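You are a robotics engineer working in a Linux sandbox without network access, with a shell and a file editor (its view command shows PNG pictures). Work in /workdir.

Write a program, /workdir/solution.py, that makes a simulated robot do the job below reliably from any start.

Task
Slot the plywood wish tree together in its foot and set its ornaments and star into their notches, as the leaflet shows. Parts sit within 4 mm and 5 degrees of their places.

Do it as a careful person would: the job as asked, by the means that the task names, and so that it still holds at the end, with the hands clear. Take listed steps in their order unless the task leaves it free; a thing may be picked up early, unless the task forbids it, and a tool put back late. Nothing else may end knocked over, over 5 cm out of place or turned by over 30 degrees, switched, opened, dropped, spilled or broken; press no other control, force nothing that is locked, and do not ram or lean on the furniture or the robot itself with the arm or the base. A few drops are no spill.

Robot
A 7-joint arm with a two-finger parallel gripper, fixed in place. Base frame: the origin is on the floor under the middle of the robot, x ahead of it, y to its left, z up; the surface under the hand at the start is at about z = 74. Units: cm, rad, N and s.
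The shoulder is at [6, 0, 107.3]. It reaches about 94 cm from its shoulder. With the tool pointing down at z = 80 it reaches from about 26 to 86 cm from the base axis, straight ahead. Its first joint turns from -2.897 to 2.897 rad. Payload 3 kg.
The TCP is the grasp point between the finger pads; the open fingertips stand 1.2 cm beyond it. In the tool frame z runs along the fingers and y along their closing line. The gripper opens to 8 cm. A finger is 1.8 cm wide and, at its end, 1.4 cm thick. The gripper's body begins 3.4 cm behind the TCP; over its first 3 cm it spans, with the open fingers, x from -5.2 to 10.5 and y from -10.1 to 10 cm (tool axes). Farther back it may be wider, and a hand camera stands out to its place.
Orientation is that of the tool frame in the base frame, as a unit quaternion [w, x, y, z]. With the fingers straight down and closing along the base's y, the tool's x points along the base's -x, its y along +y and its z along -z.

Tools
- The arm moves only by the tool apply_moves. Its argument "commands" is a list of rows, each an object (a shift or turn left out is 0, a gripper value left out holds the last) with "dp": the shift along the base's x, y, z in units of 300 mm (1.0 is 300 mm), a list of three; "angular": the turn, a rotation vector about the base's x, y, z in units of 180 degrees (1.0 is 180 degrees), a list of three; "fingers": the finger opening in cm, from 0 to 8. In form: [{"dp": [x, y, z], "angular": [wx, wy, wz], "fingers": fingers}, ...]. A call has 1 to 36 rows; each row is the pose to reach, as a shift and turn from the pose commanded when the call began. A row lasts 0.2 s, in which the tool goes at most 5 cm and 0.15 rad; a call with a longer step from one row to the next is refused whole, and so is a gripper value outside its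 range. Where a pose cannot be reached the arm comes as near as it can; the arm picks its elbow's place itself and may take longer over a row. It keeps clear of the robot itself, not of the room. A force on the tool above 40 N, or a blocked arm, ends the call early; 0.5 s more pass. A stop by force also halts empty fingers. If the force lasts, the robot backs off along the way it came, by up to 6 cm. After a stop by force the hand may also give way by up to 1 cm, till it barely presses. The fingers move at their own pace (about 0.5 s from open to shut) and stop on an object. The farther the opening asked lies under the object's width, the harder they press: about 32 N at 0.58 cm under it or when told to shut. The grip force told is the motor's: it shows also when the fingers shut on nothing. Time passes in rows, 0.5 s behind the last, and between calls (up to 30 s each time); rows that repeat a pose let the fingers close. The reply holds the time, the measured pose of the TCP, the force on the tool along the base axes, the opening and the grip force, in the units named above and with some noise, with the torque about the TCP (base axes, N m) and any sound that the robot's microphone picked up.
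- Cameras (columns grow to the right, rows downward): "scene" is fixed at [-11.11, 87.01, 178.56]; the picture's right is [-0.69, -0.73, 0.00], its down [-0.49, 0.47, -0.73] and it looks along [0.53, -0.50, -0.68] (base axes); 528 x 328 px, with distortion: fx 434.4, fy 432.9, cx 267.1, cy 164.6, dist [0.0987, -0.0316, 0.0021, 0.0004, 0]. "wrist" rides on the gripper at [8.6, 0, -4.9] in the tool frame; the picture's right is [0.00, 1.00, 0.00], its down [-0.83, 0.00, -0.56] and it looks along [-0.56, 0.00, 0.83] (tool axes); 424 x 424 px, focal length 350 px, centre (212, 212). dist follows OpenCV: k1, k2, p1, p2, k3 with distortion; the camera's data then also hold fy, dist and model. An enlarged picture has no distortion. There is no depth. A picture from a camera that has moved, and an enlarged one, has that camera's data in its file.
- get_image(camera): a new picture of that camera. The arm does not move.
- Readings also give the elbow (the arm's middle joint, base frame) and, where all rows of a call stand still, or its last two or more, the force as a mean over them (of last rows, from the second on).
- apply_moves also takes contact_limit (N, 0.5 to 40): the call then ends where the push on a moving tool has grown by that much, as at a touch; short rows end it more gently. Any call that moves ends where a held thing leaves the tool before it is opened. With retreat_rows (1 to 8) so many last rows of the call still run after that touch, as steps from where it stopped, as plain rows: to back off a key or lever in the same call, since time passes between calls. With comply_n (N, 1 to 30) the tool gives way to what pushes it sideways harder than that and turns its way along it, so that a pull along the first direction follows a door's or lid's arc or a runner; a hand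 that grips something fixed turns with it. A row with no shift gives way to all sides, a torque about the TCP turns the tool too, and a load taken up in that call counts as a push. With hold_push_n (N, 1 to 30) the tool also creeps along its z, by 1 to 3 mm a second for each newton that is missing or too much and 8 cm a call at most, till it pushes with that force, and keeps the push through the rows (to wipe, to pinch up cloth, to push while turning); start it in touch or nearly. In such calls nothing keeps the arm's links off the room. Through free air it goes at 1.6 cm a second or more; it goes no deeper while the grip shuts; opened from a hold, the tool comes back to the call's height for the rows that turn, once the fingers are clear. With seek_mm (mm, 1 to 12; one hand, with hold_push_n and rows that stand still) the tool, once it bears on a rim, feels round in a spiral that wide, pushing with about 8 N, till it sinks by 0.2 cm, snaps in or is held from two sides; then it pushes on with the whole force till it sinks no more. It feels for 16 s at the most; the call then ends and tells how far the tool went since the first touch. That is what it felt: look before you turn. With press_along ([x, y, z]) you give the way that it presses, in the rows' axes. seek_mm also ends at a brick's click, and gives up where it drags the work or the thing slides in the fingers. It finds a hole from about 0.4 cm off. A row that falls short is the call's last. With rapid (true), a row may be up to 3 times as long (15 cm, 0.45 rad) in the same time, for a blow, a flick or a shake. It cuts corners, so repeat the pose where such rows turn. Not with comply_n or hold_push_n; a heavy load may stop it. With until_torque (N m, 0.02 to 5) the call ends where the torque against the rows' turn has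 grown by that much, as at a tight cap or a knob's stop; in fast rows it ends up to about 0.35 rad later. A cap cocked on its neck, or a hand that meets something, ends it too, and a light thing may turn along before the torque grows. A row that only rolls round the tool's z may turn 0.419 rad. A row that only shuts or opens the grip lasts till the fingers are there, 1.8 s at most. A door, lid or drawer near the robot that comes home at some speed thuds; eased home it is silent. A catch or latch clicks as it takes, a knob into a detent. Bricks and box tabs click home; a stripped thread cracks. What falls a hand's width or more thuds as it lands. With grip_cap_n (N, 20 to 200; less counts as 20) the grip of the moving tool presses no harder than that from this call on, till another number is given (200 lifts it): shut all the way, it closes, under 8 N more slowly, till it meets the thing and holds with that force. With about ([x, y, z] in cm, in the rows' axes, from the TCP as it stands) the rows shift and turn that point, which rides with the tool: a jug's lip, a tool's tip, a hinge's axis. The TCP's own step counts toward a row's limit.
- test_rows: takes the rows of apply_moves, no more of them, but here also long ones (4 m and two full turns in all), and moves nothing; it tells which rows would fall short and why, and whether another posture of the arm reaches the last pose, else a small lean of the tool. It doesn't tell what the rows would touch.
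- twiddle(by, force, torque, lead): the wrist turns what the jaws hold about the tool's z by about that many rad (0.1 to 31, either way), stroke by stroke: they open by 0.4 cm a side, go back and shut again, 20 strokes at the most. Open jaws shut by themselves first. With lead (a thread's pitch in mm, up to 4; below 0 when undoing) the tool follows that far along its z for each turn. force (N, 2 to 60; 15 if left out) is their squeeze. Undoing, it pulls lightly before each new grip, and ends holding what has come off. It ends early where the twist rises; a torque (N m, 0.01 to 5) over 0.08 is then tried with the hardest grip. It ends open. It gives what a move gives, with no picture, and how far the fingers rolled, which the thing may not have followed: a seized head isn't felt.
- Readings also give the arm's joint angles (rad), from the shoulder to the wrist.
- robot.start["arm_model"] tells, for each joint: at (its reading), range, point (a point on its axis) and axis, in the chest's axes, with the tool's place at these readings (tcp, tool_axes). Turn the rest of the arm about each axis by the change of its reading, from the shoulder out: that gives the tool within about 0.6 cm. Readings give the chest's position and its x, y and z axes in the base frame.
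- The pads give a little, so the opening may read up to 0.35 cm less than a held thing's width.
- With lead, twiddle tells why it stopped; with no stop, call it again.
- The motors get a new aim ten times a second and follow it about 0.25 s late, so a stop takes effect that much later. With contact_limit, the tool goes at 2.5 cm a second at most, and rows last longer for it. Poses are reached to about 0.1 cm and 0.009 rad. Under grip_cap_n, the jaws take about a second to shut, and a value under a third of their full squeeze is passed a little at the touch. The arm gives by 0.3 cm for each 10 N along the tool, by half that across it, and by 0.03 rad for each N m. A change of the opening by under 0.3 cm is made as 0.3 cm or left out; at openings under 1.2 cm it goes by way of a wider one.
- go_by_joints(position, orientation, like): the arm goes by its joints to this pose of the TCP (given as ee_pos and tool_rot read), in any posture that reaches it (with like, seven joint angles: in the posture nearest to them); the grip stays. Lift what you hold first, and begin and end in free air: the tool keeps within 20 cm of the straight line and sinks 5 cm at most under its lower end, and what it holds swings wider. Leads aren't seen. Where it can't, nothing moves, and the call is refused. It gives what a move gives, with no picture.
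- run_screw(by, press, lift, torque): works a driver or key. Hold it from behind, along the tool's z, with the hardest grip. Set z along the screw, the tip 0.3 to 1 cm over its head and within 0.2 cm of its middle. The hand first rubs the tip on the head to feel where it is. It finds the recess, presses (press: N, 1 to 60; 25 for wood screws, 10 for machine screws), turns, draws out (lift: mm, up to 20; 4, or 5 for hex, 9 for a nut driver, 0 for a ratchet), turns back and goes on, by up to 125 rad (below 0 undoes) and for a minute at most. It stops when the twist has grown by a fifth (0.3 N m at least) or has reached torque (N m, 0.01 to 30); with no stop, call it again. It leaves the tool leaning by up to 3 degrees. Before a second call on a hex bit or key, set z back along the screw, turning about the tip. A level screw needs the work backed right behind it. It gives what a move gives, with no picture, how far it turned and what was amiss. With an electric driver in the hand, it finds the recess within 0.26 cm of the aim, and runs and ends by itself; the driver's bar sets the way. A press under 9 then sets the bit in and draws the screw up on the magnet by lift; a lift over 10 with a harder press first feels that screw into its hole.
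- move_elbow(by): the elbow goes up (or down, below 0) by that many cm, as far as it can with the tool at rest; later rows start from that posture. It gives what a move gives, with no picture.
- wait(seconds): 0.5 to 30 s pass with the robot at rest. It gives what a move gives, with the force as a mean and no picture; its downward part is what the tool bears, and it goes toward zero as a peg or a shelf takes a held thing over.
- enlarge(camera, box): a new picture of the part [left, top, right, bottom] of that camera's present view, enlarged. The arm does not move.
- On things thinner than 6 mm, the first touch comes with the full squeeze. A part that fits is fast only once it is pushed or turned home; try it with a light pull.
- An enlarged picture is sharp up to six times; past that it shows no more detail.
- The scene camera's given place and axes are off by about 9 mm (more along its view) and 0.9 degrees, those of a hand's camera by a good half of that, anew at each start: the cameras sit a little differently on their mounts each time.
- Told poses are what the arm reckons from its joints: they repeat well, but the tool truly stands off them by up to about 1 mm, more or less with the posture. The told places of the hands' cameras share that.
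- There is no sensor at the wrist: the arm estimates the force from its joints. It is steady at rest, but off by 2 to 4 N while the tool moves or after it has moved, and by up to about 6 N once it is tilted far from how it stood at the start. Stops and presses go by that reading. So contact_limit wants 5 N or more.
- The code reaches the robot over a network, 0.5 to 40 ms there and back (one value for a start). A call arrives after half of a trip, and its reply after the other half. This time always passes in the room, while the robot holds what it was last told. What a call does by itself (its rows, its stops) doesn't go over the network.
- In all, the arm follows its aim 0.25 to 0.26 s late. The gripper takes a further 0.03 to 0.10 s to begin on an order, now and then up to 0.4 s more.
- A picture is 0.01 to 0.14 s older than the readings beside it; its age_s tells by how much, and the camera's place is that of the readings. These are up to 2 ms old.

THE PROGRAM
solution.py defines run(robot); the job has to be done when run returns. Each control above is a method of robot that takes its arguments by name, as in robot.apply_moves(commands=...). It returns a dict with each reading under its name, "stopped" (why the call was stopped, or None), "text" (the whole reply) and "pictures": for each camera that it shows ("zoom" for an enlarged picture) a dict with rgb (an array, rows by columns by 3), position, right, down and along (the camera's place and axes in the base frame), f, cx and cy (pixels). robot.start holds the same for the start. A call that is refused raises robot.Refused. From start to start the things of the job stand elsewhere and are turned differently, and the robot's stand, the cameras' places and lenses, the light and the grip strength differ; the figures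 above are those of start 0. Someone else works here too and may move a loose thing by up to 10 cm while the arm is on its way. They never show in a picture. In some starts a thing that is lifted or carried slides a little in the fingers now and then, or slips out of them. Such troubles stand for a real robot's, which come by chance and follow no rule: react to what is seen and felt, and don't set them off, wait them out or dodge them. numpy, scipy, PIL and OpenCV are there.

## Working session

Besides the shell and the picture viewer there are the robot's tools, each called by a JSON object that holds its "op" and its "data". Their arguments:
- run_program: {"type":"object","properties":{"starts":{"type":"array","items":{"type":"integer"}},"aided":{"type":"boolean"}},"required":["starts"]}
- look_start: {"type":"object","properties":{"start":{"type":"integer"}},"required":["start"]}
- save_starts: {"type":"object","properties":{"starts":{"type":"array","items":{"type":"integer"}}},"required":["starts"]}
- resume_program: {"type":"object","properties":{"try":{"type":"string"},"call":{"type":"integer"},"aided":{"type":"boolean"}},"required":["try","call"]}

Start 0 reads:
time: 0.0
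ee_pos: [42.67, -9.94, 104.78]
tool_rot: [0.0, 0.0, 1.0, 0.0]
ft_force: [0.0, 0.0, 0.0]
wrist_torque: [0.0, 0.0, 0.0]
width: 8.0
grasp_force: 0.1
joint angles: [-0.244, -0.492, -0.021, 2.627, -0.01, 1.007, -0.257]
elbow: [-1.51, 1.71, 138.99]
chest position: [-0.0, 0.01, 107.31]
chest axes: [[1.0, 0.0, 0.0], [0.0, 1.0, 0.0], [0.0, 0.0, 1.0]]
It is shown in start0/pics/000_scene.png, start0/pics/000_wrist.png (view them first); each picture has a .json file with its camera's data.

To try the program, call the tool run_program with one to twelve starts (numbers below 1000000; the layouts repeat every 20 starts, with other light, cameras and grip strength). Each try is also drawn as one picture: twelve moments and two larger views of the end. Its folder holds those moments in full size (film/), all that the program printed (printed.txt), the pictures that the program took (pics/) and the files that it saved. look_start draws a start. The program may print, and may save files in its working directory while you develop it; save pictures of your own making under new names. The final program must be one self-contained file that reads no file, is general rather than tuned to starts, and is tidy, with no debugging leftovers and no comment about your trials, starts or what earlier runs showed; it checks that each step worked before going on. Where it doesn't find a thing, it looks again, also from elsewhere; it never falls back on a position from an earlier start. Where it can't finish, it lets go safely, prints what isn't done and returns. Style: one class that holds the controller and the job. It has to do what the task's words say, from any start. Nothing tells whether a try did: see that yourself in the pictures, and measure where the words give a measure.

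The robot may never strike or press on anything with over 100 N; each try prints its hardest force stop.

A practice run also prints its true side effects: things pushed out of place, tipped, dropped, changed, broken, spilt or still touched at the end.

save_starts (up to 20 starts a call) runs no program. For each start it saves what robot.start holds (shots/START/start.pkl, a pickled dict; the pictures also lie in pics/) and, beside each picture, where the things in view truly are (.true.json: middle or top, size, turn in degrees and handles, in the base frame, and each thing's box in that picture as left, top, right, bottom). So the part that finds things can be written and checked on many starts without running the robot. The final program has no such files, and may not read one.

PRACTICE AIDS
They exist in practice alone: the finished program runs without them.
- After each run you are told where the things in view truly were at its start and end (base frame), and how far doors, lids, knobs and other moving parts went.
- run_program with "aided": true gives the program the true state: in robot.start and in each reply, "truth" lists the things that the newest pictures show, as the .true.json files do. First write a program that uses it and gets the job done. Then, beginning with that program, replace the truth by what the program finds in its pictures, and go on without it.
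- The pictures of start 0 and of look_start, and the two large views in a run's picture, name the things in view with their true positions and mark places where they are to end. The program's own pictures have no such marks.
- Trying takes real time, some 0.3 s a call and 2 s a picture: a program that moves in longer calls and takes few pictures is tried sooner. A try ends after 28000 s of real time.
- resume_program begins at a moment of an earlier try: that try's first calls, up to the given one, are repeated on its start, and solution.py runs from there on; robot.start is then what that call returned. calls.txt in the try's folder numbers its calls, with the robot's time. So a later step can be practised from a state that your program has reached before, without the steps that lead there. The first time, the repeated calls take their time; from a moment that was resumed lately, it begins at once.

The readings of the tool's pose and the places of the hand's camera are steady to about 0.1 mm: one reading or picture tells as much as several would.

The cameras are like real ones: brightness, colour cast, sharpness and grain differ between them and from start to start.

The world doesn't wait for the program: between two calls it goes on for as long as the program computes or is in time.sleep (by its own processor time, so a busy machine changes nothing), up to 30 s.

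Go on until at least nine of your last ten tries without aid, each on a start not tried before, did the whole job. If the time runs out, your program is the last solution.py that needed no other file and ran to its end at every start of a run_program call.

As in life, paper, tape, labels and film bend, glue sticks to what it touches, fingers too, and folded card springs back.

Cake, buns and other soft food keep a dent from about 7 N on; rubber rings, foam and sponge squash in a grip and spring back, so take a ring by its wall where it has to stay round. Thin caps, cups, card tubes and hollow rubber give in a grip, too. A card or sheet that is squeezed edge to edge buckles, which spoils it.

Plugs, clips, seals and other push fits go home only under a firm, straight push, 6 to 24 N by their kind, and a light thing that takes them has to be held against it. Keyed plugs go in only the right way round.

```bash
cd /workdir; ls -laR . | head -50; cat start0/pics/*.json; nproc; python3 -c "import cv2, scipy, numpy, sys; print(cv2.__version__, scipy.__version__, numpy.__version__, sys.version)"
```

```text
.:
total 16
drwxr-xr-x  4 agent agent 4096 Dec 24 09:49 .
drwxr-xr-x 22 root  root  4096 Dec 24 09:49 ..
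drwxr-xr-x  2 agent agent 4096 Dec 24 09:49 pics
drwxr-xr-x  3 agent agent 4096 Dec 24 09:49 start0

./pics:
total 8
drwxr-xr-x 2 agent agent 4096 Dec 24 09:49 .
drwxr-xr-x 4 agent agent 4096 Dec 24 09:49 ..

./start0:
total 12
drwxr-xr-x 3 agent agent 4096 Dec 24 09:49 .
drwxr-xr-x 4 agent agent 4096 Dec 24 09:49 ..
drwxr-xr-x 2 agent agent 4096 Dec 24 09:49 pics

./start0/pics:
total 464
drwxr-xr-x 2 agent agent   4096 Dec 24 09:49 .
drwxr-xr-x 3 agent agent   4096 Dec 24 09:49 ..
-rw-r--r-- 1 agent agent    276 Jan  1  1970 000_scene.json
-rw-r--r-- 1 agent agent 237729 Jan  1  1970 000_scene.png
-rw-r--r-- 1 agent agent    195 Jan  1  1970 000_wrist.json
-rw-r--r-- 1 agent agent 215203 Jan  1  1970 000_wrist.png
{"position": [-11.11, 87.01, 178.56], "right": [-0.6885, -0.7252, 0.0], "down": [-0.4947, 0.4697, -0.7312], "along": [0.5303, -0.5035, -0.6821], "f": 434.4, "cx": 267.1, "cy": 164.6, "fy": 432.9, "dist": [0.0987, -0.0316, 0.0021, 0.0004, 0], "model": "radial", "age_s": 0.111}{"position": [33.99, -10.01, 109.65], "right": [0.0007, 1.0, -0.0015], "down": [0.8263, 0.0002, 0.5633], "along": [0.5633, -0.0016, -0.8263], "f": 349.5, "cx": 212.0, "cy": 212.0, "age_s": 0.051}2
4.12.0 1.16.1 2.3.5 3.13.15 (main, Aug  5 2026, 12:25:43) [GCC 15.3.0]
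```

View /workdir/start0/pics/000_scene.png

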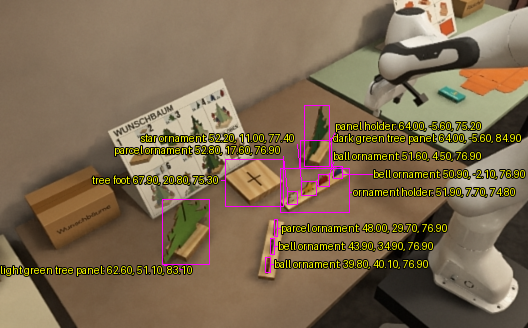

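View /workdir/start0/pics/000_wrist.png

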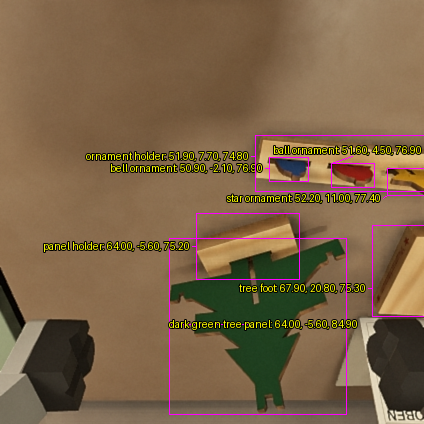

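{"op": "save_starts", "data": {"starts": [0,1,2,3,4,5,6,7,8,9,10,11,12,13,14,15,16,17,18,19]}}

```text
shots/0: start.pkl, pics/000_scene.true.json, pics/000_wrist.true.json
shots/1: start.pkl, pics/000_scene.true.json, pics/000_wrist.true.json
shots/2: start.pkl, pics/000_scene.true.json, pics/000_wrist.true.json
shots/3: start.pkl, pics/000_scene.true.json, pics/000_wrist.true.json
shots/4: start.pkl, pics/000_scene.true.json, pics/000_wrist.true.json
shots/5: start.pkl, pics/000_scene.true.json, pics/000_wrist.true.json
shots/6: start.pkl, pics/000_scene.true.json, pics/000_wrist.true.json
shots/7: start.pkl, pics/000_scene.true.json, pics/000_wrist.true.json
shots/8: start.pkl, pics/000_scene.true.json, pics/000_wrist.true.json
shots/9: start.pkl, pics/000_scene.true.json, pics/000_wrist.true.json
shots/10: start.pkl, pics/000_scene.true.json, pics/000_wrist.true.json
shots/11: start.pkl, pics/000_scene.true.json, pics/000_wrist.true.json
shots/12: start.pkl, pics/000_scene.true.json, pics/000_wrist.true.json
shots/13: start.pkl, pics/000_scene.true.json, pics/000_wrist.true.json
shots/14: start.pkl, pics/000_scene.true.json, pics/000_wrist.true.json
shots/15: start.pkl, pics/000_scene.true.json, pics/000_wrist.true.json
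shots/16: start.pkl, pics/000_scene.true.json, pics/000_wrist.true.json
shots/17: start.pkl, pics/000_scene.true.json, pics/000_wrist.true.json
shots/18: start.pkl, pics/000_scene.true.json, pics/000_wrist.true.json
shots/19: start.pkl, pics/000_scene.true.json, pics/000_wrist.true.json
```

{"op": "look_start", "data": {"start": 1}}

```text
time: 0.0
ee_pos: [39.04, -6.28, 102.53]
tool_rot: [0.0, -0.001, 1.0, -0.001]
ft_force: [0.0, 0.0, 0.0]
wrist_torque: [0.0, 0.0, 0.0]
width: 8.0
grasp_force: 0.1
joint angles: [-0.176, -0.62, -0.012, 2.782, -0.01, 0.979, -0.182]
elbow: [-5.49, 1.91, 137.79]
chest position: [-0.0, -0.01, 107.29]
chest axes: [[1.0, 0.0, 0.0], [0.0, 1.0, 0.0], [0.0, 0.0, 1.0]]
pictures: runs/002_start1/pics/000_scene.png, runs/002_start1/pics/000_wrist.png
```

```bash
cd /workdir; ls -R shots/0 runs; python3 -c "
import json
for c in ['scene','wrist']:
    d=json.load(open('shots/0/pics/000_%s.true.json'%c))
    print(type(d))
    for t in (d if isinstance(d,list) else d.items()): print(t)
import pickle
s=pickle.load(open('shots/0/start.pkl','rb'))
for k,v in s.items():
    if k!='pictures': print(k,repr(v))
for k,v in s['pictures'].items(): print(k,{a:(b if a!='rgb' else b.shape) for a,b in v.items()})
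"
```

```text
runs:
002_start1

runs/002_start1:
pics

runs/002_start1/pics:
000_scene.json
000_scene.png
000_wrist.json
000_wrist.png

shots/0:
pics
start.pkl

shots/0/pics:
000_scene.json
000_scene.png
000_scene.true.json
000_wrist.json
000_wrist.png
000_wrist.true.json
<class 'dict'>
('time_s', 0.0)
('things', [{'name': 'tree foot', 'centre': [67.9, 20.8, 75.3], 'size': [14.0, 14.0, 2.6], 'yaw': -4.0, 'tilt': 0, 'foot_top_z': [74.0, 76.6], 'box': [225, 159, 283, 206]}, {'name': 'light green tree panel', 'centre': [62.6, 51.1, 83.1], 'size': [21.6, 0.6, 16.6], 'yaw': -70.0, 'tilt': 0, 'foot_top_z': [74.8, 91.4], 'box': [162, 199, 209, 264]}, {'name': 'dark green tree panel', 'centre': [64.0, -5.6, 84.9], 'size': [21.6, 0.6, 20.3], 'yaw': -69.0, 'tilt': 0, 'foot_top_z': [74.8, 95.1], 'box': [304, 105, 329, 166]}, {'name': 'ball ornament', 'centre': [39.8, 40.1, 76.9], 'size': [4.2, 0.6, 4.5], 'yaw': -52.0, 'tilt': 0, 'foot_top_z': [74.7, 79.2], 'box': [265, 257, 270, 272]}, {'name': 'bell ornament', 'centre': [43.9, 34.9, 76.9], 'size': [4.2, 0.6, 4.5], 'yaw': -52.0, 'tilt': 0, 'foot_top_z': [74.7, 79.2], 'box': [270, 238, 274, 254]}, {'name': 'parcel ornament', 'centre': [48.0, 29.7, 76.9], 'size': [3.4, 0.6, 4.4], 'yaw': -52.0, 'tilt': 0, 'foot_top_z': [74.7, 79.1], 'box': [274, 219, 277, 236]}, {'name': 'parcel ornament', 'centre': [52.8, 17.6, 76.9], 'size': [3.4, 0.6, 4.4], 'yaw': -95.0, 'tilt': 0, 'foot_top_z': [74.7, 79.1], 'box': [287, 191, 297, 204]}, {'name': 'star ornament', 'centre': [52.2, 11.0, 77.4], 'size': [5.9, 0.6, 5.5], 'yaw': -95.0, 'tilt': 0, 'foot_top_z': [74.7, 80.2], 'box': [301, 181, 316, 195]}, {'name': 'ball ornament', 'centre': [51.6, 4.5, 76.9], 'size': [4.2, 0.6, 4.5], 'yaw': -95.0, 'tilt': 0, 'foot_top_z': [74.7, 79.2], 'box': [318, 174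, 329, 186]}, {'name': 'bell ornament', 'centre': [50.9, -2.1, 76.9], 'size': [4.2, 0.6, 4.5], 'yaw': -95.0, 'tilt': 0, 'foot_top_z': [74.7, 79.2], 'box': [333, 166, 342, 178]}, {'name': 'ornament holder', 'centre': [51.9, 7.7, 74.8], 'size': [26.4, 4.5, 1.6], 'yaw': -95.0, 'tilt': 0, 'foot_top_z': [74.0, 75.6], 'box': [280, 168, 349, 212]}, {'name': 'panel holder', 'centre': [64.0, -5.6, 75.2], 'size': [12.0, 7.0, 2.4], 'yaw': -69.0, 'tilt': 0, 'foot_top_z': [74.0, 76.4], 'box': [300, 140, 331, 168]}])
<class 'dict'>
('time_s', 0.0)
('things', [{'name': 'tree foot', 'centre': [67.9, 20.8, 75.3], 'size': [14.0, 14.0, 2.6], 'yaw': -4.0, 'tilt': 0, 'foot_top_z': [74.0, 76.6], 'box': [372, 225, 424, 316]}, {'name': 'light green tree panel', 'centre': [62.6, 51.1, 83.1], 'size': [21.6, 0.6, 16.6], 'yaw': -70.0, 'tilt': 0, 'foot_top_z': [74.8, 91.4]}, {'name': 'dark green tree panel', 'centre': [64.0, -5.6, 84.9], 'size': [21.6, 0.6, 20.3], 'yaw': -69.0, 'tilt': 0, 'foot_top_z': [74.8, 95.1], 'box': [169, 238, 346, 414]}, {'name': 'ball ornament', 'centre': [39.8, 40.1, 76.9], 'size': [4.2, 0.6, 4.5], 'yaw': -52.0, 'tilt': 0, 'foot_top_z': [74.7, 79.2]}, {'name': 'bell ornament', 'centre': [43.9, 34.9, 76.9], 'size': [4.2, 0.6, 4.5], 'yaw': -52.0, 'tilt': 0, 'foot_top_z': [74.7, 79.2]}, {'name': 'parcel ornament', 'centre': [48.0, 29.7, 76.9], 'size': [3.4, 0.6, 4.4], 'yaw': -52.0, 'tilt': 0, 'foot_top_z': [74.7, 79.1]}, {'name': 'parcel ornament', 'centre': [52.8, 17.6, 76.9], 'size': [3.4, 0.6, 4.4], 'yaw': -95.0, 'tilt': 0, 'foot_top_z': [74.7, 79.1]}, {'name': 'star ornament', 'centre': [52.2, 11.0, 77.4], 'size': [5.9, 0.6, 5.5], 'yaw': -95.0, 'tilt': 0, 'foot_top_z': [74.7, 80.2], 'box': [387, 168, 424, 195]}, {'name': 'ball ornament', 'centre': [51.6, 4.5, 76.9], 'size':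 [4.2, 0.6, 4.5], 'yaw': -95.0, 'tilt': 0, 'foot_top_z': [74.7, 79.2], 'box': [331, 163, 374, 187]}, {'name': 'bell ornament', 'centre': [50.9, -2.1, 76.9], 'size': [4.2, 0.6, 4.5], 'yaw': -95.0, 'tilt': 0, 'foot_top_z': [74.7, 79.2], 'box': [269, 157, 308, 181]}, {'name': 'ornament holder', 'centre': [51.9, 7.7, 74.8], 'size': [26.4, 4.5, 1.6], 'yaw': -95.0, 'tilt': 0, 'foot_top_z': [74.0, 75.6], 'box': [255, 135, 424, 191]}, {'name': 'panel holder', 'centre': [64.0, -5.6, 75.2], 'size': [12.0, 7.0, 2.4], 'yaw': -69.0, 'tilt': 0, 'foot_top_z': [74.0, 76.4], 'box': [196, 213, 299, 279]}])
stopped None
text 'time: 0.0\nee_pos: [42.67, -9.94, 104.78]\ntool_rot: [0.0, 0.0, 1.0, 0.0]\nft_force: [0.0, 0.0, 0.0]\nwrist_torque: [0.0, 0.0, 0.0]\nwidth: 8.0\ngrasp_force: 0.1\njoint angles: [-0.244, -0.492, -0.021, 2.627, -0.01, 1.007, -0.257]\nelbow: [-1.51, 1.71, 138.99]\nchest position: [-0.0, 0.01, 107.31]\nchest axes: [[1.0, 0.0, 0.0], [0.0, 1.0, 0.0], [0.0, 0.0, 1.0]]'
time 0.0
ee_pos [42.67, -9.94, 104.78]
tool_rot [0.0, 0.0, 1.0, 0.0]
ft_force [0.0, 0.0, 0.0]
wrist_torque [0.0, 0.0, 0.0]
width 8.0
grasp_force 0.1
joint angles [-0.244, -0.492, -0.021, 2.627, -0.01, 1.007, -0.257]
elbow [-1.51, 1.71, 138.99]
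chest position [-0.0, 0.01, 107.31]
chest axes [[1.0, 0.0, 0.0], [0.0, 1.0, 0.0], [0.0, 0.0, 1.0]]
arm_model {'at': [-0.24365, -0.49288, -0.02059, 2.62742, -0.01134, 1.00636, -0.25587], 'range': [[-2.86234, 2.86234], [-1.72788, 1.72788], [-2.86234, 2.86234], [0.10472, 3.03687], [-2.86234, 2.86234], [-0.57596, 3.12414], [-3.64774, 2.07694]], 'point': [[6.0, 0.0, 0.0], [6.0, 0.0, 0.0], [-8.51, 3.61, 27.84], [-1.5, 1.69, 31.74], [34.14, -7.73, 18.19], [34.14, -7.73, 18.19], [42.66, -9.95, 7.49]], 'axis': [[0.0, 0.0, 1.0], [0.2413, 0.9704, 0.0], [-0.4591, 0.1142, 0.881], [0.2589, 0.9659, 0.0097], [0.8177, -0.2138, -0.5345], [0.253, 0.9675, 0.0002], [0.0006, 0.0, -1.0]], 'slides': [False, False, False, False, False, False, False], 'tcp': [42.67, -9.95, -2.51], 'tool_axes': [[-1.0, -0.0001, -0.0006], [-0.0001, 1.0, 0.0], [0.0006, 0.0, -1.0]]}
scene {'position': array([-11.11,  87.01, 178.56]), 'right': array([-0.6885, -0.7252,  0.    ]), 'down': array([-0.4947,  0.4697, -0.7312]), 'along': array([ 0.5303, -0.5035, -0.6821]), 'f': 434.4, 'cx': 267.1, 'cy': 164.6, 'fy': 432.9, 'dist': array([ 0.0987, -0.0316,  0.0021,  0.0004,  0.    ]), 'model': 'radial', 'age_s': 0.111, 'rgb': (328, 528, 3)}
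wrist {'position': array([ 33.99, -10.01, 109.65]), 'right': array([ 7.0e-04,  1.0e+00, -1.5e-03]), 'down': array([8.263e-01, 2.000e-04, 5.633e-01]), 'along': array([ 0.5633, -0.0016, -0.8263]), 'f': 349.5, 'cx': 212.0, 'cy': 212.0, 'age_s': 0.051, 'rgb': (424, 424, 3)}
```

View /workdir/runs/002_start1/pics/000_scene.png

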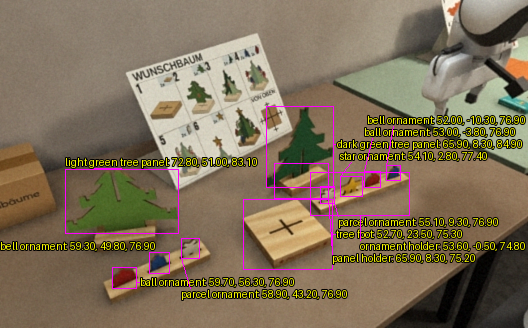

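```bash
cd /workdir; mkdir -p dev; python3 -c "
import pickle, numpy as np, cv2, json
ims=[];ws=[]
for i in range(20):
    s=pickle.load(open(f'shots/{i}/start.pkl','rb'))
    im=s['pictures']['scene']['rgb'].copy(); print(i, im.shape, s['pictures']['scene']['position'], s['pictures']['scene']['f'], s['ee_pos'], s['chest position'], s['pictures']['wrist']['f'], s['pictures']['wrist']['rgb'].shape, s['pictures']['wrist'].get('dist'))
    im=cv2.resize(im,(528,328))
    cv2.putText(im,str(i),(5,25),0,1,(255,0,0),2); ims.append(im)
    w=s['pictures']['wrist']['rgb'].copy(); cv2.putText(w,str(i),(5,25),0,1,(255,0,0),2); ws.append(w)
for k in range(2):
    sub=ims[k*10:k*10+10]+[ims[0]*0]*2
    cv2.imwrite(f'dev/sheet{k}.png',np.vstack([np.hstack(sub[r*3:r*3+3]) for r in range(4)])[:,:,::-1])
cv2.imwrite('dev/wsheet.png',np.vstack([np.hstack(ws[r*5:r*5+5]) for r in range(4)])[:,:,::-1])
for i in range(20):
    d=json.load(open(f'shots/{i}/pics/000_scene.true.json'))
    print(i,' | '.join('%s %s %s'%(t['name'].split()[0][:5],','.join('%.0f'%c for c in t['centre'][:2]),int(t['yaw'])) for t in d['things']), d['things'][0]['centre'][2])
"
```

```text
0 (328, 528, 3) [-11.11  87.01 178.56] 434.4 [42.67, -9.94, 104.78] [-0.0, 0.01, 107.31] 349.5 (424, 424, 3) None
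1 (328, 528, 3) [  0.83  66.55 140.02] 434.4 [39.04, -6.28, 102.53] [-0.0, -0.01, 107.29] 349.5 (424, 424, 3) None
2 (328, 528, 3) [ 24.69  73.06 145.98] 375.2 [47.1, -7.65, 109.74] [0.02, -0.01, 107.3] 349.5 (424, 424, 3) None
3 (328, 528, 3) [ 10.62  75.19 188.66] 434.4 [46.8, -12.9, 100.41] [0.01, 0.01, 107.3] 349.5 (424, 424, 3) None
4 (328, 528, 3) [ 41.57   4.64 159.4 ] 350.9 [13.15, 54.1, 109.87] [0.01, -0.0, 107.32] 349.5 (424, 424, 3) None
5 (328, 528, 3) [ 14.92  66.14 151.1 ] 387.2 [44.67, -14.94, 99.67] [-0.0, -0.0, 107.29] 349.5 (424, 424, 3) None
6 (328, 528, 3) [ 17.21 -27.64 147.56] 367.1 [26.64, 37.35, 104.89] [0.01, 0.01, 107.32] 349.5 (424, 424, 3) None
7 (328, 528, 3) [  7.79 122.63 164.49] 434.4 [39.39, 28.29, 106.39] [0.01, -0.01, 107.3] 349.5 (424, 424, 3) None
8 (328, 528, 3) [ 25.71  -2.17 152.47] 421.1 [-5.19, 49.26, 103.94] [-0.0, 0.01, 107.29] 349.5 (424, 424, 3) None
9 (328, 528, 3) [ 54.66  -2.51 157.93] 414.2 [-1.39, 44.25, 109.99] [-0.01, 0.02, 107.28] 349.5 (424, 424, 3) None
10 (328, 528, 3) [-21.    95.24 140.2 ] 360.1 [10.47, 52.0, 99.25] [0.0, 0.01, 107.3] 349.5 (424, 424, 3) None
11 (328, 528, 3) [  5.34  85.87 151.89] 348.6 [51.6, -4.94, 105.64] [-0.01, -0.01, 107.32] 349.5 (424, 424, 3) None
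12 (328, 528, 3) [-25.91  84.24 144.21] 396.8 [41.28, 23.9, 101.99] [-0.02, -0.01, 107.29] 349.5 (424, 424, 3) None
13 (328, 528, 3) [  6.2   78.9  139.73] 425.8 [39.85, -21.96, 107.9] [-0.0, 0.01, 107.32] 349.5 (424, 424, 3) None
14 (328, 528, 3) [ 17.44 -17.03 155.21] 375.8 [35.17, 40.54, 108.54] [0.01, -0.01, 107.29] 349.5 (424, 424, 3) None
15 (328, 528, 3) [ 49.96 -33.25 154.18] 387.2 [40.24, 17.51, 109.95] [0.01, -0.0, 107.3] 349.5 (424, 424, 3) None
16 (328, 528, 3) [ 24.5  -60.15 144.06] 421.8 [43.5, 0.94, 108.34] [-0.0, 0.01, 107.31] 349.5 (424, 424, 3) None
17 (328, 528, 3) [ 26.68  81.62 153.2 ] 340.2 [40.46, -10.32, 101.44] [-0.01, 0.01, 107.3] 349.5 (424, 424, 3) None
18 (328, 528, 3) [ 18.45 -52.43 135.07] 416.5 [51.11, 22.9, 99.28] [0.01, -0.0, 107.3] 349.5 (424, 424, 3) None
19 (328, 528, 3) [ 34.34  77.72 156.87] 317.9 [39.21, 12.19, 105.85] [0.0, -0.01, 107.31] 349.5 (424, 424, 3) None
0 tree 68,21 -4 | light 63,51 -70 | dark 64,-6 -69 | ball 40,40 -52 | bell 44,35 -52 | parce 48,30 -52 | parce 53,18 -95 | star 52,11 -95 | ball 52,4 -95 | bell 51,-2 -95 | ornam 52,8 -95 | panel 64,-6 -69 75.3
1 tree 53,24 82 | light 73,51 -116 | dark 66,8 -88 | ball 60,56 -94 | bell 59,50 -94 | parce 59,43 -94 | parce 55,9 -99 | star 54,3 -99 | ball 53,-4 -99 | bell 52,-10 -99 | ornam 54,-0 -99 | panel 66,8 -88 75.3
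2 tree 72,15 56 | light 68,39 -78 | dark 69,-5 -128 | ball 51,39 -78 | bell 52,33 -78 | parce 54,26 -78 | parce 54,12 -89 | star 54,6 -89 | ball 54,-1 -89 | bell 54,-7 -89 | ornam 54,3 -89 | panel 69,-5 -128 75.3
3 tree 70,12 -179 | light 66,38 -87 | dark 67,-12 -93 | ball 56,48 -120 | bell 52,42 -120 | parce 49,36 -120 | parce 53,19 -101 | star 52,12 -101 | ball 50,6 -101 | bell 49,-1 -101 | panel 67,-12 -93 | ornam 51,9 -101 75.3
4 tree 42,67 37 | light 29,85 -56 | dark 58,45 -50 | ball 13,67 -41 | bell 18,63 -41 | parce 23,59 -41 | parce 36,43 -64 | star 39,37 -64 | ball 41,31 -64 | bell 44,25 -64 | ornam 18,63 -41 75.3
5 tree 72,12 150 | light 72,41 -101 | dark 70,-18 -124 | ball 51,36 -97 | bell 50,30 -97 | parce 49,23 -97 | parce 52,12 -88 | star 52,5 -88 | ball 52,-1 -88 | bell 52,-8 -88 | ornam 52,2 -88 | panel 70,-18 -124 75.3
6 tree 50,26 -174 | light 66,49 -107 | dark 64,4 -75 | ball 55,53 -98 | bell 54,46 -98 | parce 53,40 -98 | parce 48,10 -94 | star 47,4 -94 | ball 47,-3 -94 | bell 46,-9 -94 | ornam 54,46 -98 75.3
7 tree 72,33 -85 | light 70,58 -71 | dark 71,-0 -96 | ball 57,57 -89 | bell 57,50 -89 | parce 57,44 -89 | parce 42,28 -70 | star 44,22 -70 | ball 46,16 -70 | bell 48,9 -70 | ornam 45,19 -70 | ornam 57,50 -89 75.3
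8 tree 37,65 -33 | light 23,82 -15 | dark 55,46 -49 | ball 6,76 -39 | bell 12,72 -39 | parce 17,68 -39 | parce 40,48 -47 | star 44,43 -47 | ball 49,38 -47 | bell 54,33 -47 | ornam 12,72 -39 75.3
9 tree 46,66 -35 | light 33,83 -58 | dark 66,47 -69 | ball 18,73 -53 | bell 22,68 -53 | parce 26,63 -53 | parce 36,45 -44 | star 41,40 -44 | ball 46,36 -44 | bell 50,31 -44 75.3
10 tree 48,62 -42 | light 31,82 -35 | dark 64,43 -9 | ball 12,66 -24 | bell 18,63 -24 | parce 24,61 -24 | parce 36,42 -24 | star 42,40 -24 | ball 48,37 -24 | bell 54,34 -24 | ornam 18,63 -24 | panel 31,82 -35 | ornam 46,38 -24 75.3
11 tree 51,45 168 | light 62,65 -88 | dark 78,19 -87 | ball 52,70 -118 | bell 49,65 -118 | parce 46,59 -118 | parce 64,31 -117 | star 61,25 -117 | ball 58,19 -117 | bell 55,13 -117 | ornam 59,22 -117 75.3
12 tree 44,67 10 | light 25,85 -20 | dark 55,48 -66 | ball 21,66 -33 | bell 26,62 -33 | parce 32,58 -33 | parce 42,45 -64 | star 45,39 -64 | ball 48,33 -64 | bell 51,27 -64 | ornam 46,36 -64 | panel 55,48 -66 75.3
13 tree 73,21 -150 | light 69,50 -101 | dark 67,-4 -80 | ball 57,51 -103 | bell 56,44 -103 | parce 54,38 -103 | parce 51,19 -118 | star 48,14 -118 | ball 45,8 -118 | bell 42,2 -118 75.3
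14 tree 68,32 149 | light 70,58 -101 | dark 66,5 -80 | ball 57,63 -82 | bell 58,56 -82 | parce 58,50 -82 | parce 54,11 -88 | star 54,4 -88 | ball 54,-2 -88 | bell 54,-9 -88 | ornam 58,56 -82 75.3
15 tree 76,25 96 | light 76,54 -63 | dark 73,-2 -60 | ball 52,48 -56 | bell 56,43 -56 | parce 60,37 -56 | parce 53,18 -109 | star 51,12 -109 | ball 49,6 -109 | bell 47,-1 -109 | ornam 50,9 -109 75.3
16 tree 65,10 178 | light 64,42 -122 | dark 81,-13 -91 | ball 43,34 -97 | bell 42,28 -97 | parce 41,21 -97 | parce 52,9 -106 | star 50,3 -106 | ball 48,-3 -106 | bell 46,-10 -106 | ornam 49,-0 -106 | ornam 42,28 -97 75.3
17 tree 69,29 -86 | light 65,51 -122 | dark 69,-0 -89 | ball 44,50 -85 | bell 45,44 -85 | parce 45,37 -85 | parce 42,21 -95 | star 41,15 -95 | ball 41,8 -95 | bell 40,2 -95 | ornam 41,11 -95 | panel 69,-0 -89 75.3
18 tree 70,15 -179 | light 74,41 -66 | dark 78,-8 -76 | ball 51,44 -116 | bell 48,38 -116 | parce 46,32 -116 | parce 48,18 -78 | star 50,11 -78 | ball 51,5 -78 | bell 52,-2 -78 | ornam 50,8 -78 | ornam 48,38 -116 | panel 74,41 -66 75.3
19 tree 72,26 117 | light 72,54 -84 | dark 66,4 -92 | ball 63,63 -92 | bell 63,56 -92 | parce 63,50 -92 | parce 50,22 -86 | star 51,16 -86 | ball 51,9 -86 | bell 52,3 -86 | ornam 51,12 -86 | panel 66,4 -92 75.3
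```

View /workdir/dev/sheet0.png

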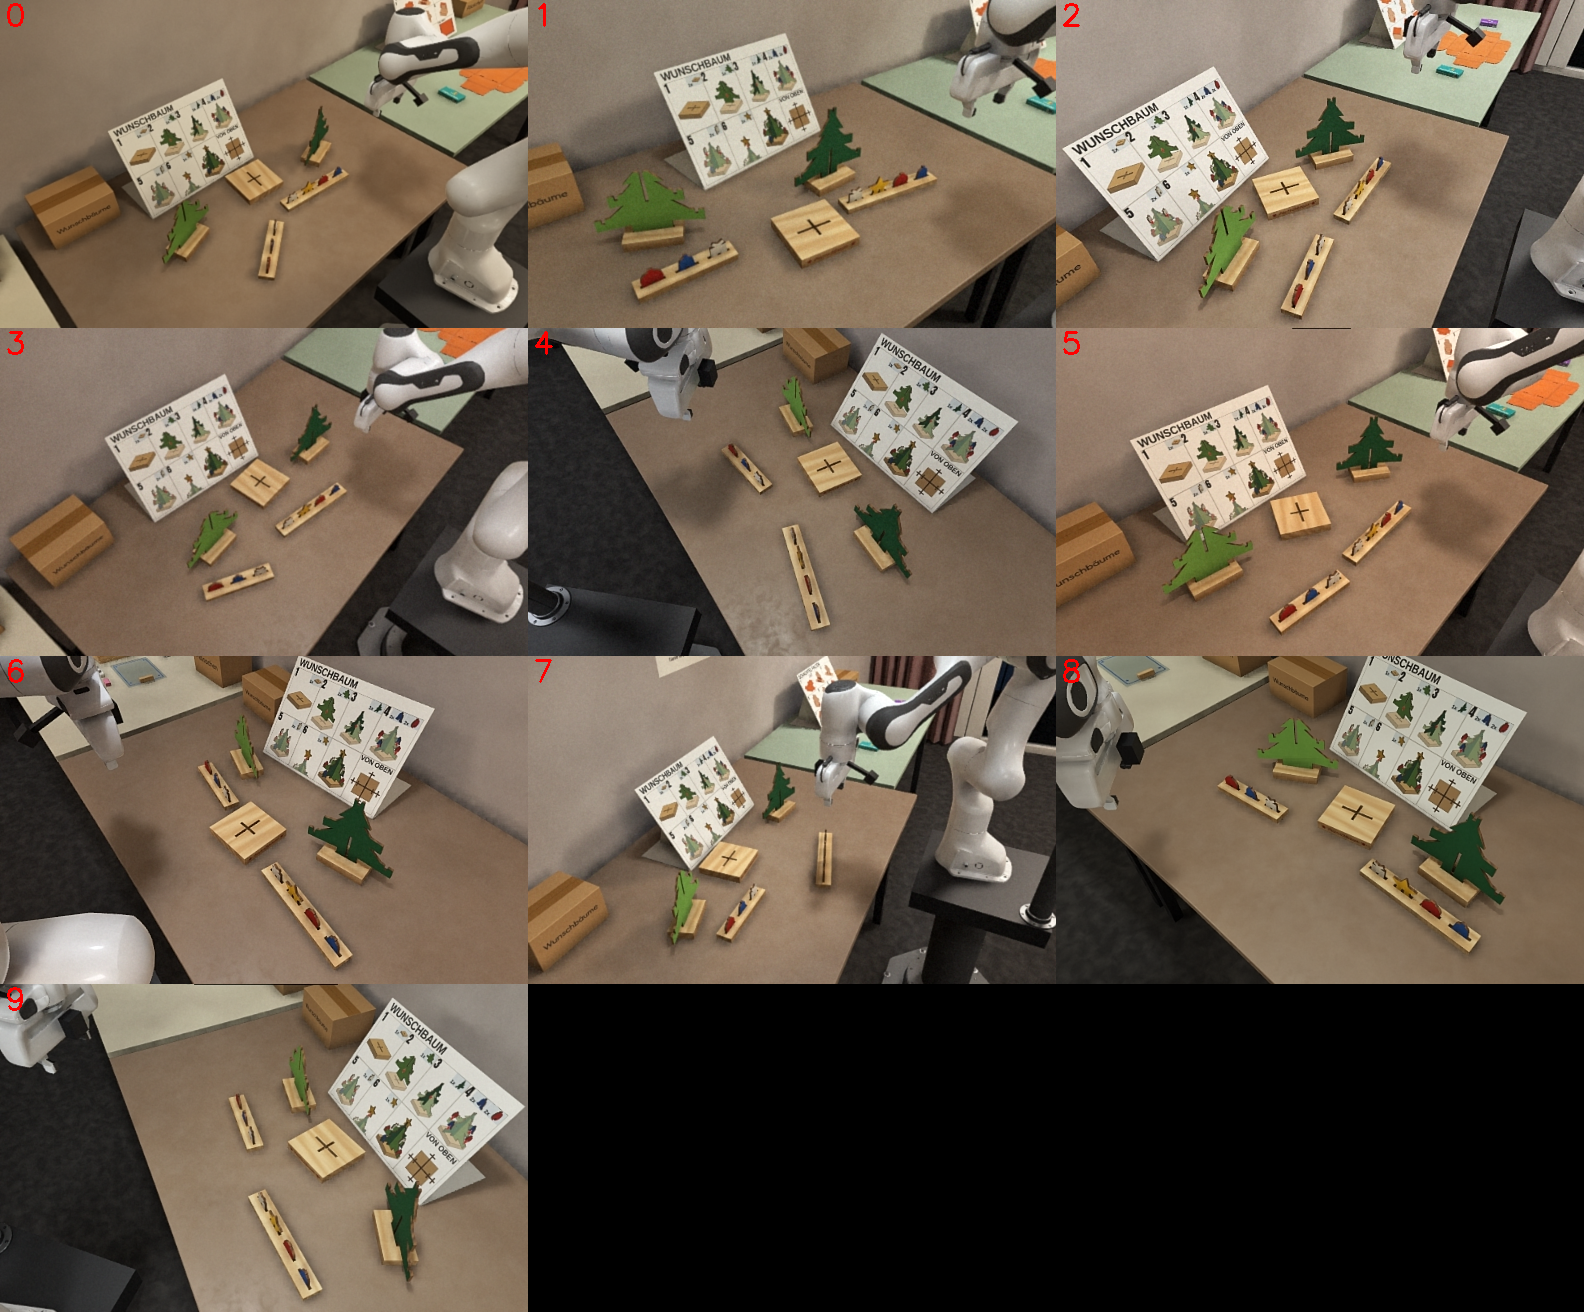

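View /workdir/dev/sheet1.png

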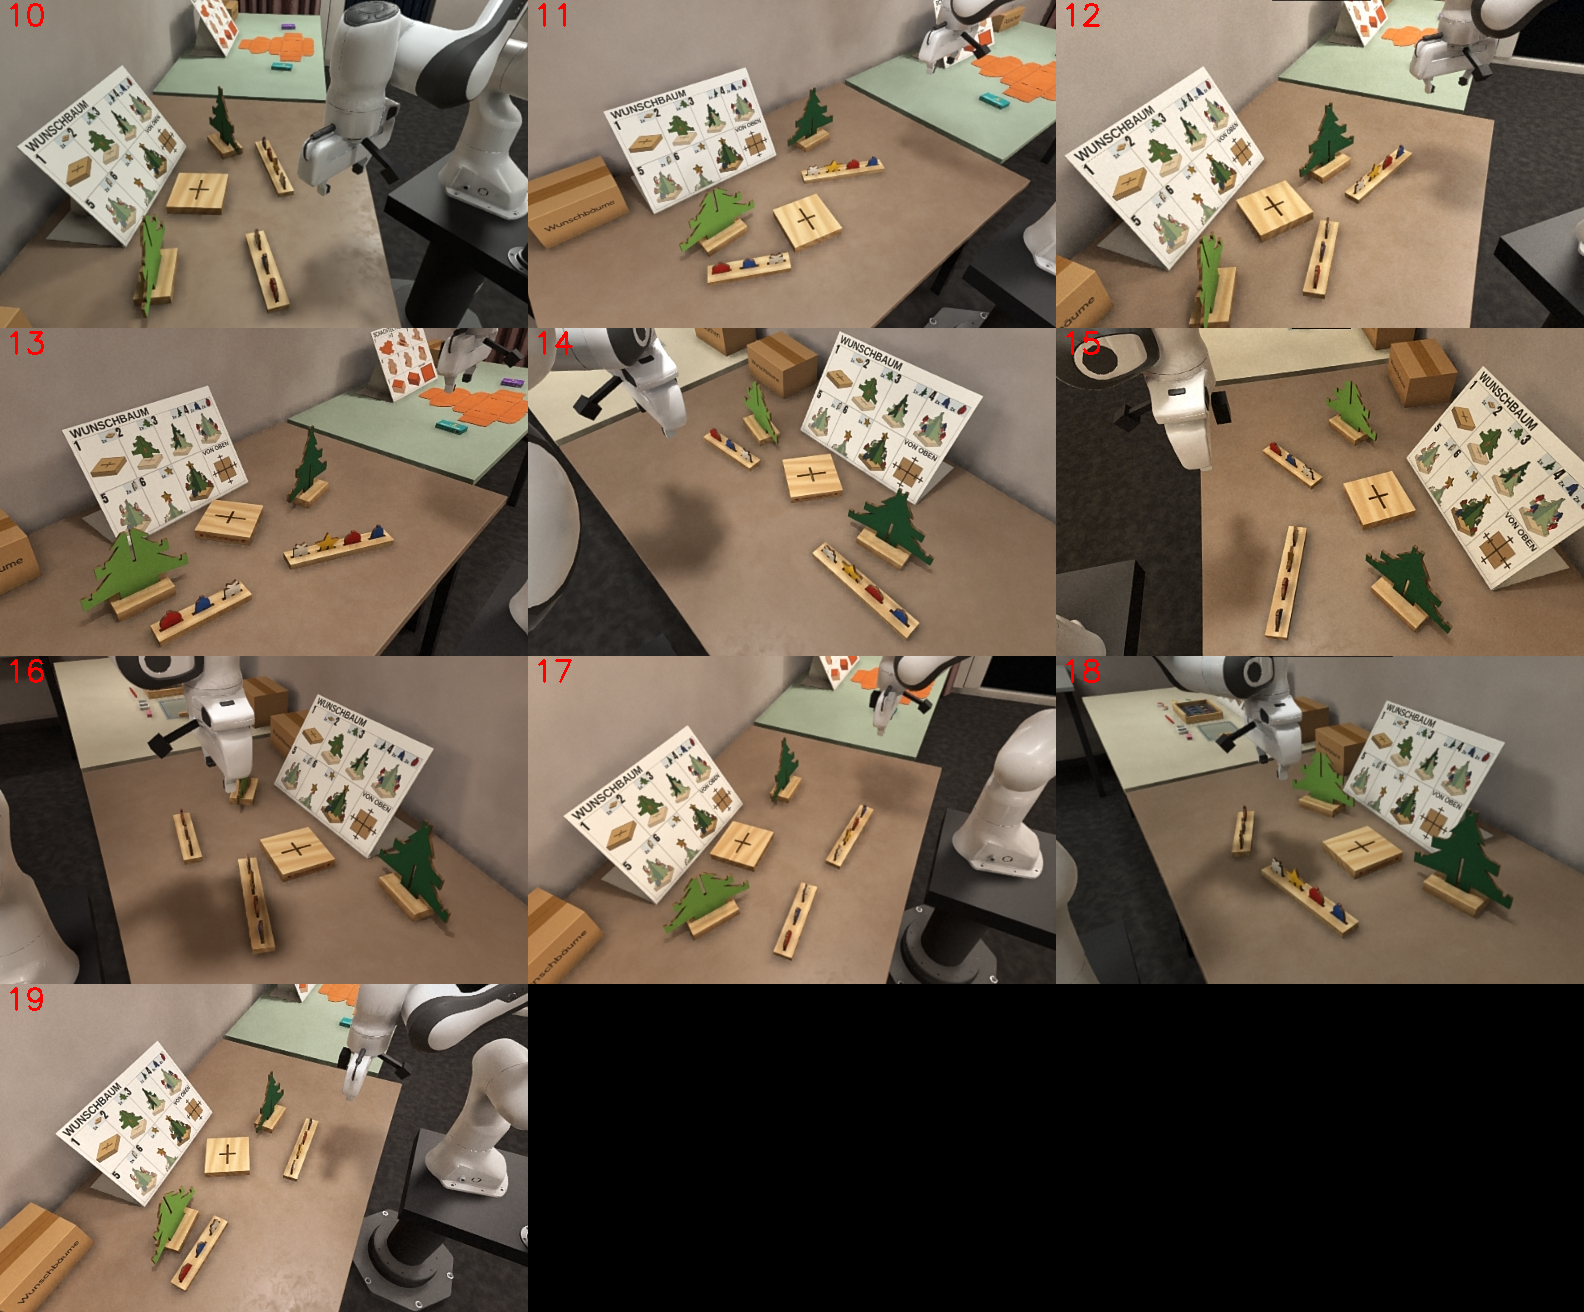

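```bash
cd /workdir; cat > solution.py <<'EOF'
import numpy as np, cv2
def run(robot):
    print(robot.start.keys())
    print(robot.start.get('truth'))
    for box in ([10,60,220,270],[20,130,130,240],[70,90,170,190],[120,60,220,160],[60,170,170,270],[130,130,220,220]):
        r=robot.enlarge(camera='scene',box=box)
        p=r['pictures']['zoom']
        print({k:(v if k!='rgb' else v.shape) for k,v in p.items()}, r['time'])
    print(r['text'])
EOF
```

```text
(no output)
```

{"op": "run_program", "data": {"starts": [2], "aided": true}}

```text
start 2: the program crashed; ended at 0 s after 1 calls; force stops 0; side effects: none; picture: runs/003_start2/film.png
truly, at the start (base frame, cm): tree foot middle [71.5, 15.3, 75.3], turned 56.0 degrees; light green tree panel middle [68.4, 39.2, 83.1], turned -78.0 degrees; dark green tree panel middle [69.1, -4.6, 84.9], turned -128.0 degrees; ball ornament middle [50.9, 39.3, 76.9], turned -78.0 degrees; bell ornament middle [52.2, 32.8, 76.9], turned -78.0 degrees; parcel ornament middle [53.5, 26.3, 76.9], turned -78.0 degrees; parcel ornament middle [54.0, 12.5, 76.9], turned -89.0 degrees; star ornament middle [54.0, 5.9, 77.4], turned -89.0 degrees; ball ornament middle [54.1, -0.7, 76.9], turned -89.0 degrees; bell ornament middle [54.2, -7.3, 76.9], turned -89.0 degrees; ornament holder middle [54.1, 2.6, 74.8], turned -89.0 degrees; panel holder middle [69.1, -4.6, 75.2], turned -128.0 degrees
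truly, at the end (base frame, cm): tree foot middle [71.5, 15.3, 75.3], turned 56.0 degrees; light green tree panel middle [68.4, 39.2, 83.1], turned -78.0 degrees; dark green tree panel middle [69.1, -4.6, 84.9], turned -128.0 degrees; ball ornament middle [50.9, 39.3, 76.9], turned -78.0 degrees; bell ornament middle [52.2, 32.8, 76.9], turned -78.0 degrees; parcel ornament middle [53.5, 26.3, 76.9], turned -78.0 degrees; parcel ornament middle [54.0, 12.5, 76.9], turned -89.0 degrees; star ornament middle [54.0, 5.9, 77.4], turned -89.0 degrees; ball ornament middle [54.1, -0.7, 76.9], turned -89.0 degrees; bell ornament middle [54.2, -7.3, 76.9], turned -89.0 degrees; ornament holder middle [54.1, 2.6, 74.8], turned -89.0 degrees; panel holder middle [69.1, -4.6, 75.2], turned -128.0 degrees
dict_keys(['stopped', 'text', 'time', 'ee_pos', 'tool_rot', 'ft_force', 'wrist_torque', 'width', 'grasp_force', 'joint angles', 'elbow', 'chest position', 'chest axes', 'truth', 'pictures', 'arm_model'])
[{'name': 'tree foot', 'centre': [71.5, 15.3, 75.3], 'size': [14.0, 14.0, 2.6], 'yaw': 56.0, 'tilt': 0, 'foot_top_z': [74.0, 76.6]}, {'name': 'light green tree panel', 'centre': [68.4, 39.2, 83.1], 'size': [21.6, 0.6, 16.6], 'yaw': -78.0, 'tilt': 0, 'foot_top_z': [74.8, 91.4]}, {'name': 'dark green tree panel', 'centre': [69.1, -4.6, 84.9], 'size': [21.6, 0.6, 20.3], 'yaw': -128.0, 'tilt': 0, 'foot_top_z': [74.8, 95.1]}, {'name': 'ball ornament', 'centre': [50.9, 39.3, 76.9], 'size': [4.2, 0.6, 4.5], 'yaw': -78.0, 'tilt': 0, 'foot_top_z': [74.7, 79.2]}, {'name': 'bell ornament', 'centre': [52.2, 32.8, 76.9], 'size': [4.2, 0.6, 4.5], 'yaw': -78.0, 'tilt': 0, 'foot_top_z': [74.7, 79.2]}, {'name': 'parcel ornament', 'centre': [53.5, 26.3, 76.9], 'size': [3.4, 0.6, 4.4], 'yaw': -78.0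, 'tilt': 0, 'foot_top_z': [74.7, 79.1]}, {'name': 'parcel ornament', 'centre': [54.0, 12.5, 76.9], 'size': [3.4, 0.6, 4.4], 'yaw': -89.0, 'tilt': 0, 'foot_top_z': [74.7, 79.1]}, {'name': 'star ornament', 'centre': [54.0, 5.9, 77.4], 'size': [5.9, 0.6, 5.5], 'yaw': -89.0, 'tilt': 0, 'foot_top_z': [74.7, 80.2]}, {'name': 'ball ornament', 'centre': [54.1, -0.7, 76.9], 'size': [4.2, 0.6, 4.5], 'yaw': -89.0, 'tilt': 0, 'foot_top_z': [74.7, 79.2]}, {'name': 'bell ornament', 'centre': [54.2, -7.3, 76.9], 'size': [4.2, 0.6, 4.5], 'yaw': -89.0, 'tilt': 0, 'foot_top_z': [74.7, 79.2]}, {'name': 'ornament holder', 'centre': [54.1, 2.6, 74.8], 'size': [26.4, 4.5, 1.6], 'yaw': -89.0, 'tilt': 0, 'foot_top_z': [74.0, 75.6]}, {'name': 'panel holder', 'centre': [69.1, -4.6, 75.2], 'size': [12.0, 7.0, 2.4], 'yaw': -128.0, 'tilt': 0, 'foot_top_z': [74.0, 76.4]}]
Traceback (most recent call last):
  File "solution.py", line 8, in run
    print({k:(v if k!='rgb' else v.shape) for k,v in p.items()}, r['time'])
                                                                 ~^^^^^^^^
KeyError: 'time'
```

```bash
cd /workdir; sed -i "s/, r\['time'\])/, r.keys())/" solution.py
```

```text
(no output)
```

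{"op": "run_program", "data": {"starts": [2]}}

```text
start 2: the program ran to its end; ended at 0 s after 6 calls; force stops 0; side effects: none; picture: runs/004_start2/film.png
truly, at the start (base frame, cm): tree foot middle [71.5, 15.3, 75.3], turned 56.0 degrees; light green tree panel middle [68.4, 39.2, 83.1], turned -78.0 degrees; dark green tree panel middle [69.1, -4.6, 84.9], turned -128.0 degrees; ball ornament middle [50.9, 39.3, 76.9], turned -78.0 degrees; bell ornament middle [52.2, 32.8, 76.9], turned -78.0 degrees; parcel ornament middle [53.5, 26.3, 76.9], turned -78.0 degrees; parcel ornament middle [54.0, 12.5, 76.9], turned -89.0 degrees; star ornament middle [54.0, 5.9, 77.4], turned -89.0 degrees; ball ornament middle [54.1, -0.7, 76.9], turned -89.0 degrees; bell ornament middle [54.2, -7.3, 76.9], turned -89.0 degrees; ornament holder middle [54.1, 2.6, 74.8], turned -89.0 degrees; panel holder middle [69.1, -4.6, 75.2], turned -128.0 degrees
truly, at the end (base frame, cm): tree foot middle [71.5, 15.3, 75.3], turned 56.0 degrees; light green tree panel middle [68.4, 39.2, 83.1], turned -78.0 degrees; dark green tree panel middle [69.1, -4.6, 84.9], turned -128.0 degrees; ball ornament middle [50.9, 39.3, 76.9], turned -78.0 degrees; bell ornament middle [52.2, 32.8, 76.9], turned -78.0 degrees; parcel ornament middle [53.5, 26.3, 76.9], turned -78.0 degrees; parcel ornament middle [54.0, 12.5, 76.9], turned -89.0 degrees; star ornament middle [54.0, 5.9, 77.4], turned -89.0 degrees; ball ornament middle [54.1, -0.7, 76.9], turned -89.0 degrees; bell ornament middle [54.2, -7.3, 76.9], turned -89.0 degrees; ornament holder middle [54.1, 2.6, 74.8], turned -89.0 degrees; panel holder middle [69.1, -4.6, 75.2], turned -128.0 degrees
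dict_keys(['stopped', 'text', 'time', 'ee_pos', 'tool_rot', 'ft_force', 'wrist_torque', 'width', 'grasp_force', 'joint angles', 'elbow', 'chest position', 'chest axes', 'pictures', 'arm_model'])
None
{'position': array([ 24.69,  73.06, 145.98]), 'right': array([-0.8428, -0.5382,  0.    ]), 'down': array([-0.3464,  0.5424, -0.7654]), 'along': array([ 0.4119, -0.6451, -0.6435]), 'f': 589.9, 'cx': 411.5, 'cy': 163.8, 'age_s': 0.037, 'rgb': (328, 528, 3)} dict_keys(['stopped', 'text', '1.57 times; it has an f, cx and cy of its own', 'pictures'])
{'position': array([ 24.69,  73.06, 145.98]), 'right': array([-0.8428, -0.5382,  0.    ]), 'down': array([-0.3464,  0.5424, -0.7654]), 'along': array([ 0.4119, -0.6451, -0.6435]), 'f': 1133.5, 'cx': 790.8, 'cy': 103.8, 'age_s': 0.02, 'rgb': (328, 528, 3)} dict_keys(['stopped', 'text', '3.02 times; it has an f, cx and cy of its own', 'pictures'])
{'position': array([ 24.69,  73.06, 145.98]), 'right': array([-0.8428, -0.5382,  0.    ]), 'down': array([-0.3464,  0.5424, -0.7654]), 'along': array([ 0.4119, -0.6451, -0.6435]), 'f': 1238.1, 'cx': 740.4, 'cy': 245.1, 'age_s': 0.037, 'rgb': (328, 528, 3)} dict_keys(['stopped', 'text', '3.30 times; it has an f, cx and cy of its own', 'pictures'])
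{'position': array([ 24.69,  73.06, 145.98]), 'right': array([-0.8428, -0.5382,  0.    ]), 'down': array([-0.3464,  0.5424, -0.7654]), 'along': array([ 0.4119, -0.6451, -0.6435]), 'f': 1237.0, 'cx': 580.2, 'cy': 343.6, 'age_s': 0.02, 'rgb': (328, 528, 3)} dict_keys(['stopped', 'text', '3.30 times; it has an f, cx and cy of its own', 'pictures'])
{'position': array([ 24.69,  73.06, 145.98]), 'right': array([-0.8428, -0.5382,  0.    ]), 'down': array([-0.3464,  0.5424, -0.7654]), 'along': array([ 0.4119, -0.6451, -0.6435]), 'f': 1243.1, 'cx': 757.1, 'cy': -16.8, 'age_s': 0.036, 'rgb': (328, 528, 3)} dict_keys(['stopped', 'text', '3.31 times; it has an f, cx and cy of its own', 'pictures'])
{'position': array([ 24.69,  73.06, 145.98]), 'right': array([-0.8428, -0.5382,  0.    ]), 'down': array([-0.3464,  0.5424, -0.7654]), 'along': array([ 0.4119, -0.6451, -0.6435]), 'f': 1369.8, 'cx': 596.8, 'cy': 126.3, 'age_s': 0.019, 'rgb': (328, 528, 3)} dict_keys(['stopped', 'text', '3.65 times; it has an f, cx and cy of its own', 'pictures'])
3.65 times; it has an f, cx and cy of its own
```

```bash
cd /workdir; ls runs/004_start2 runs/004_start2/pics; cat > dev/mont.py <<'EOF'
import sys, cv2, numpy as np
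out=sys.argv[1]; n=int(sys.argv[2]); sc=float(sys.argv[3]); fs=sys.argv[4:]
ims=[cv2.imread(f) for f in fs]
h=max(i.shape[0] for i in ims); w=max(i.shape[1] for i in ims)
res=[]
for f,i in zip(fs,ims):
    c=np.zeros((h,w,3),np.uint8); c[:i.shape[0],:i.shape[1]]=i
    c=cv2.resize(c,None,fx=sc,fy=sc,interpolation=cv2.INTER_CUBIC if sc>1 else cv2.INTER_AREA)
    cv2.putText(c,f.split('/')[-1][:-4],(3,14),0,0.5,(0,255,255),1); res.append(c)
while len(res)%n: res.append(res[0]*0)
cv2.imwrite(out,np.vstack([np.hstack(res[k:k+n]) for k in range(0,len(res),n)]))
EOF
python3 dev/mont.py dev/m.png 2 1.5 runs/004_start2/pics/*zoom*.png
```

```text
runs/004_start2:
calls.txt
film
film.png
pics
printed.txt
solution.py

runs/004_start2/pics:
000_scene.json
000_scene.png
000_wrist.json
000_wrist.png
001_zoom.json
001_zoom.png
002_zoom.json
002_zoom.png
003_zoom.json
003_zoom.png
004_zoom.json
004_zoom.png
005_zoom.json
005_zoom.png
006_zoom.json
006_zoom.png
```

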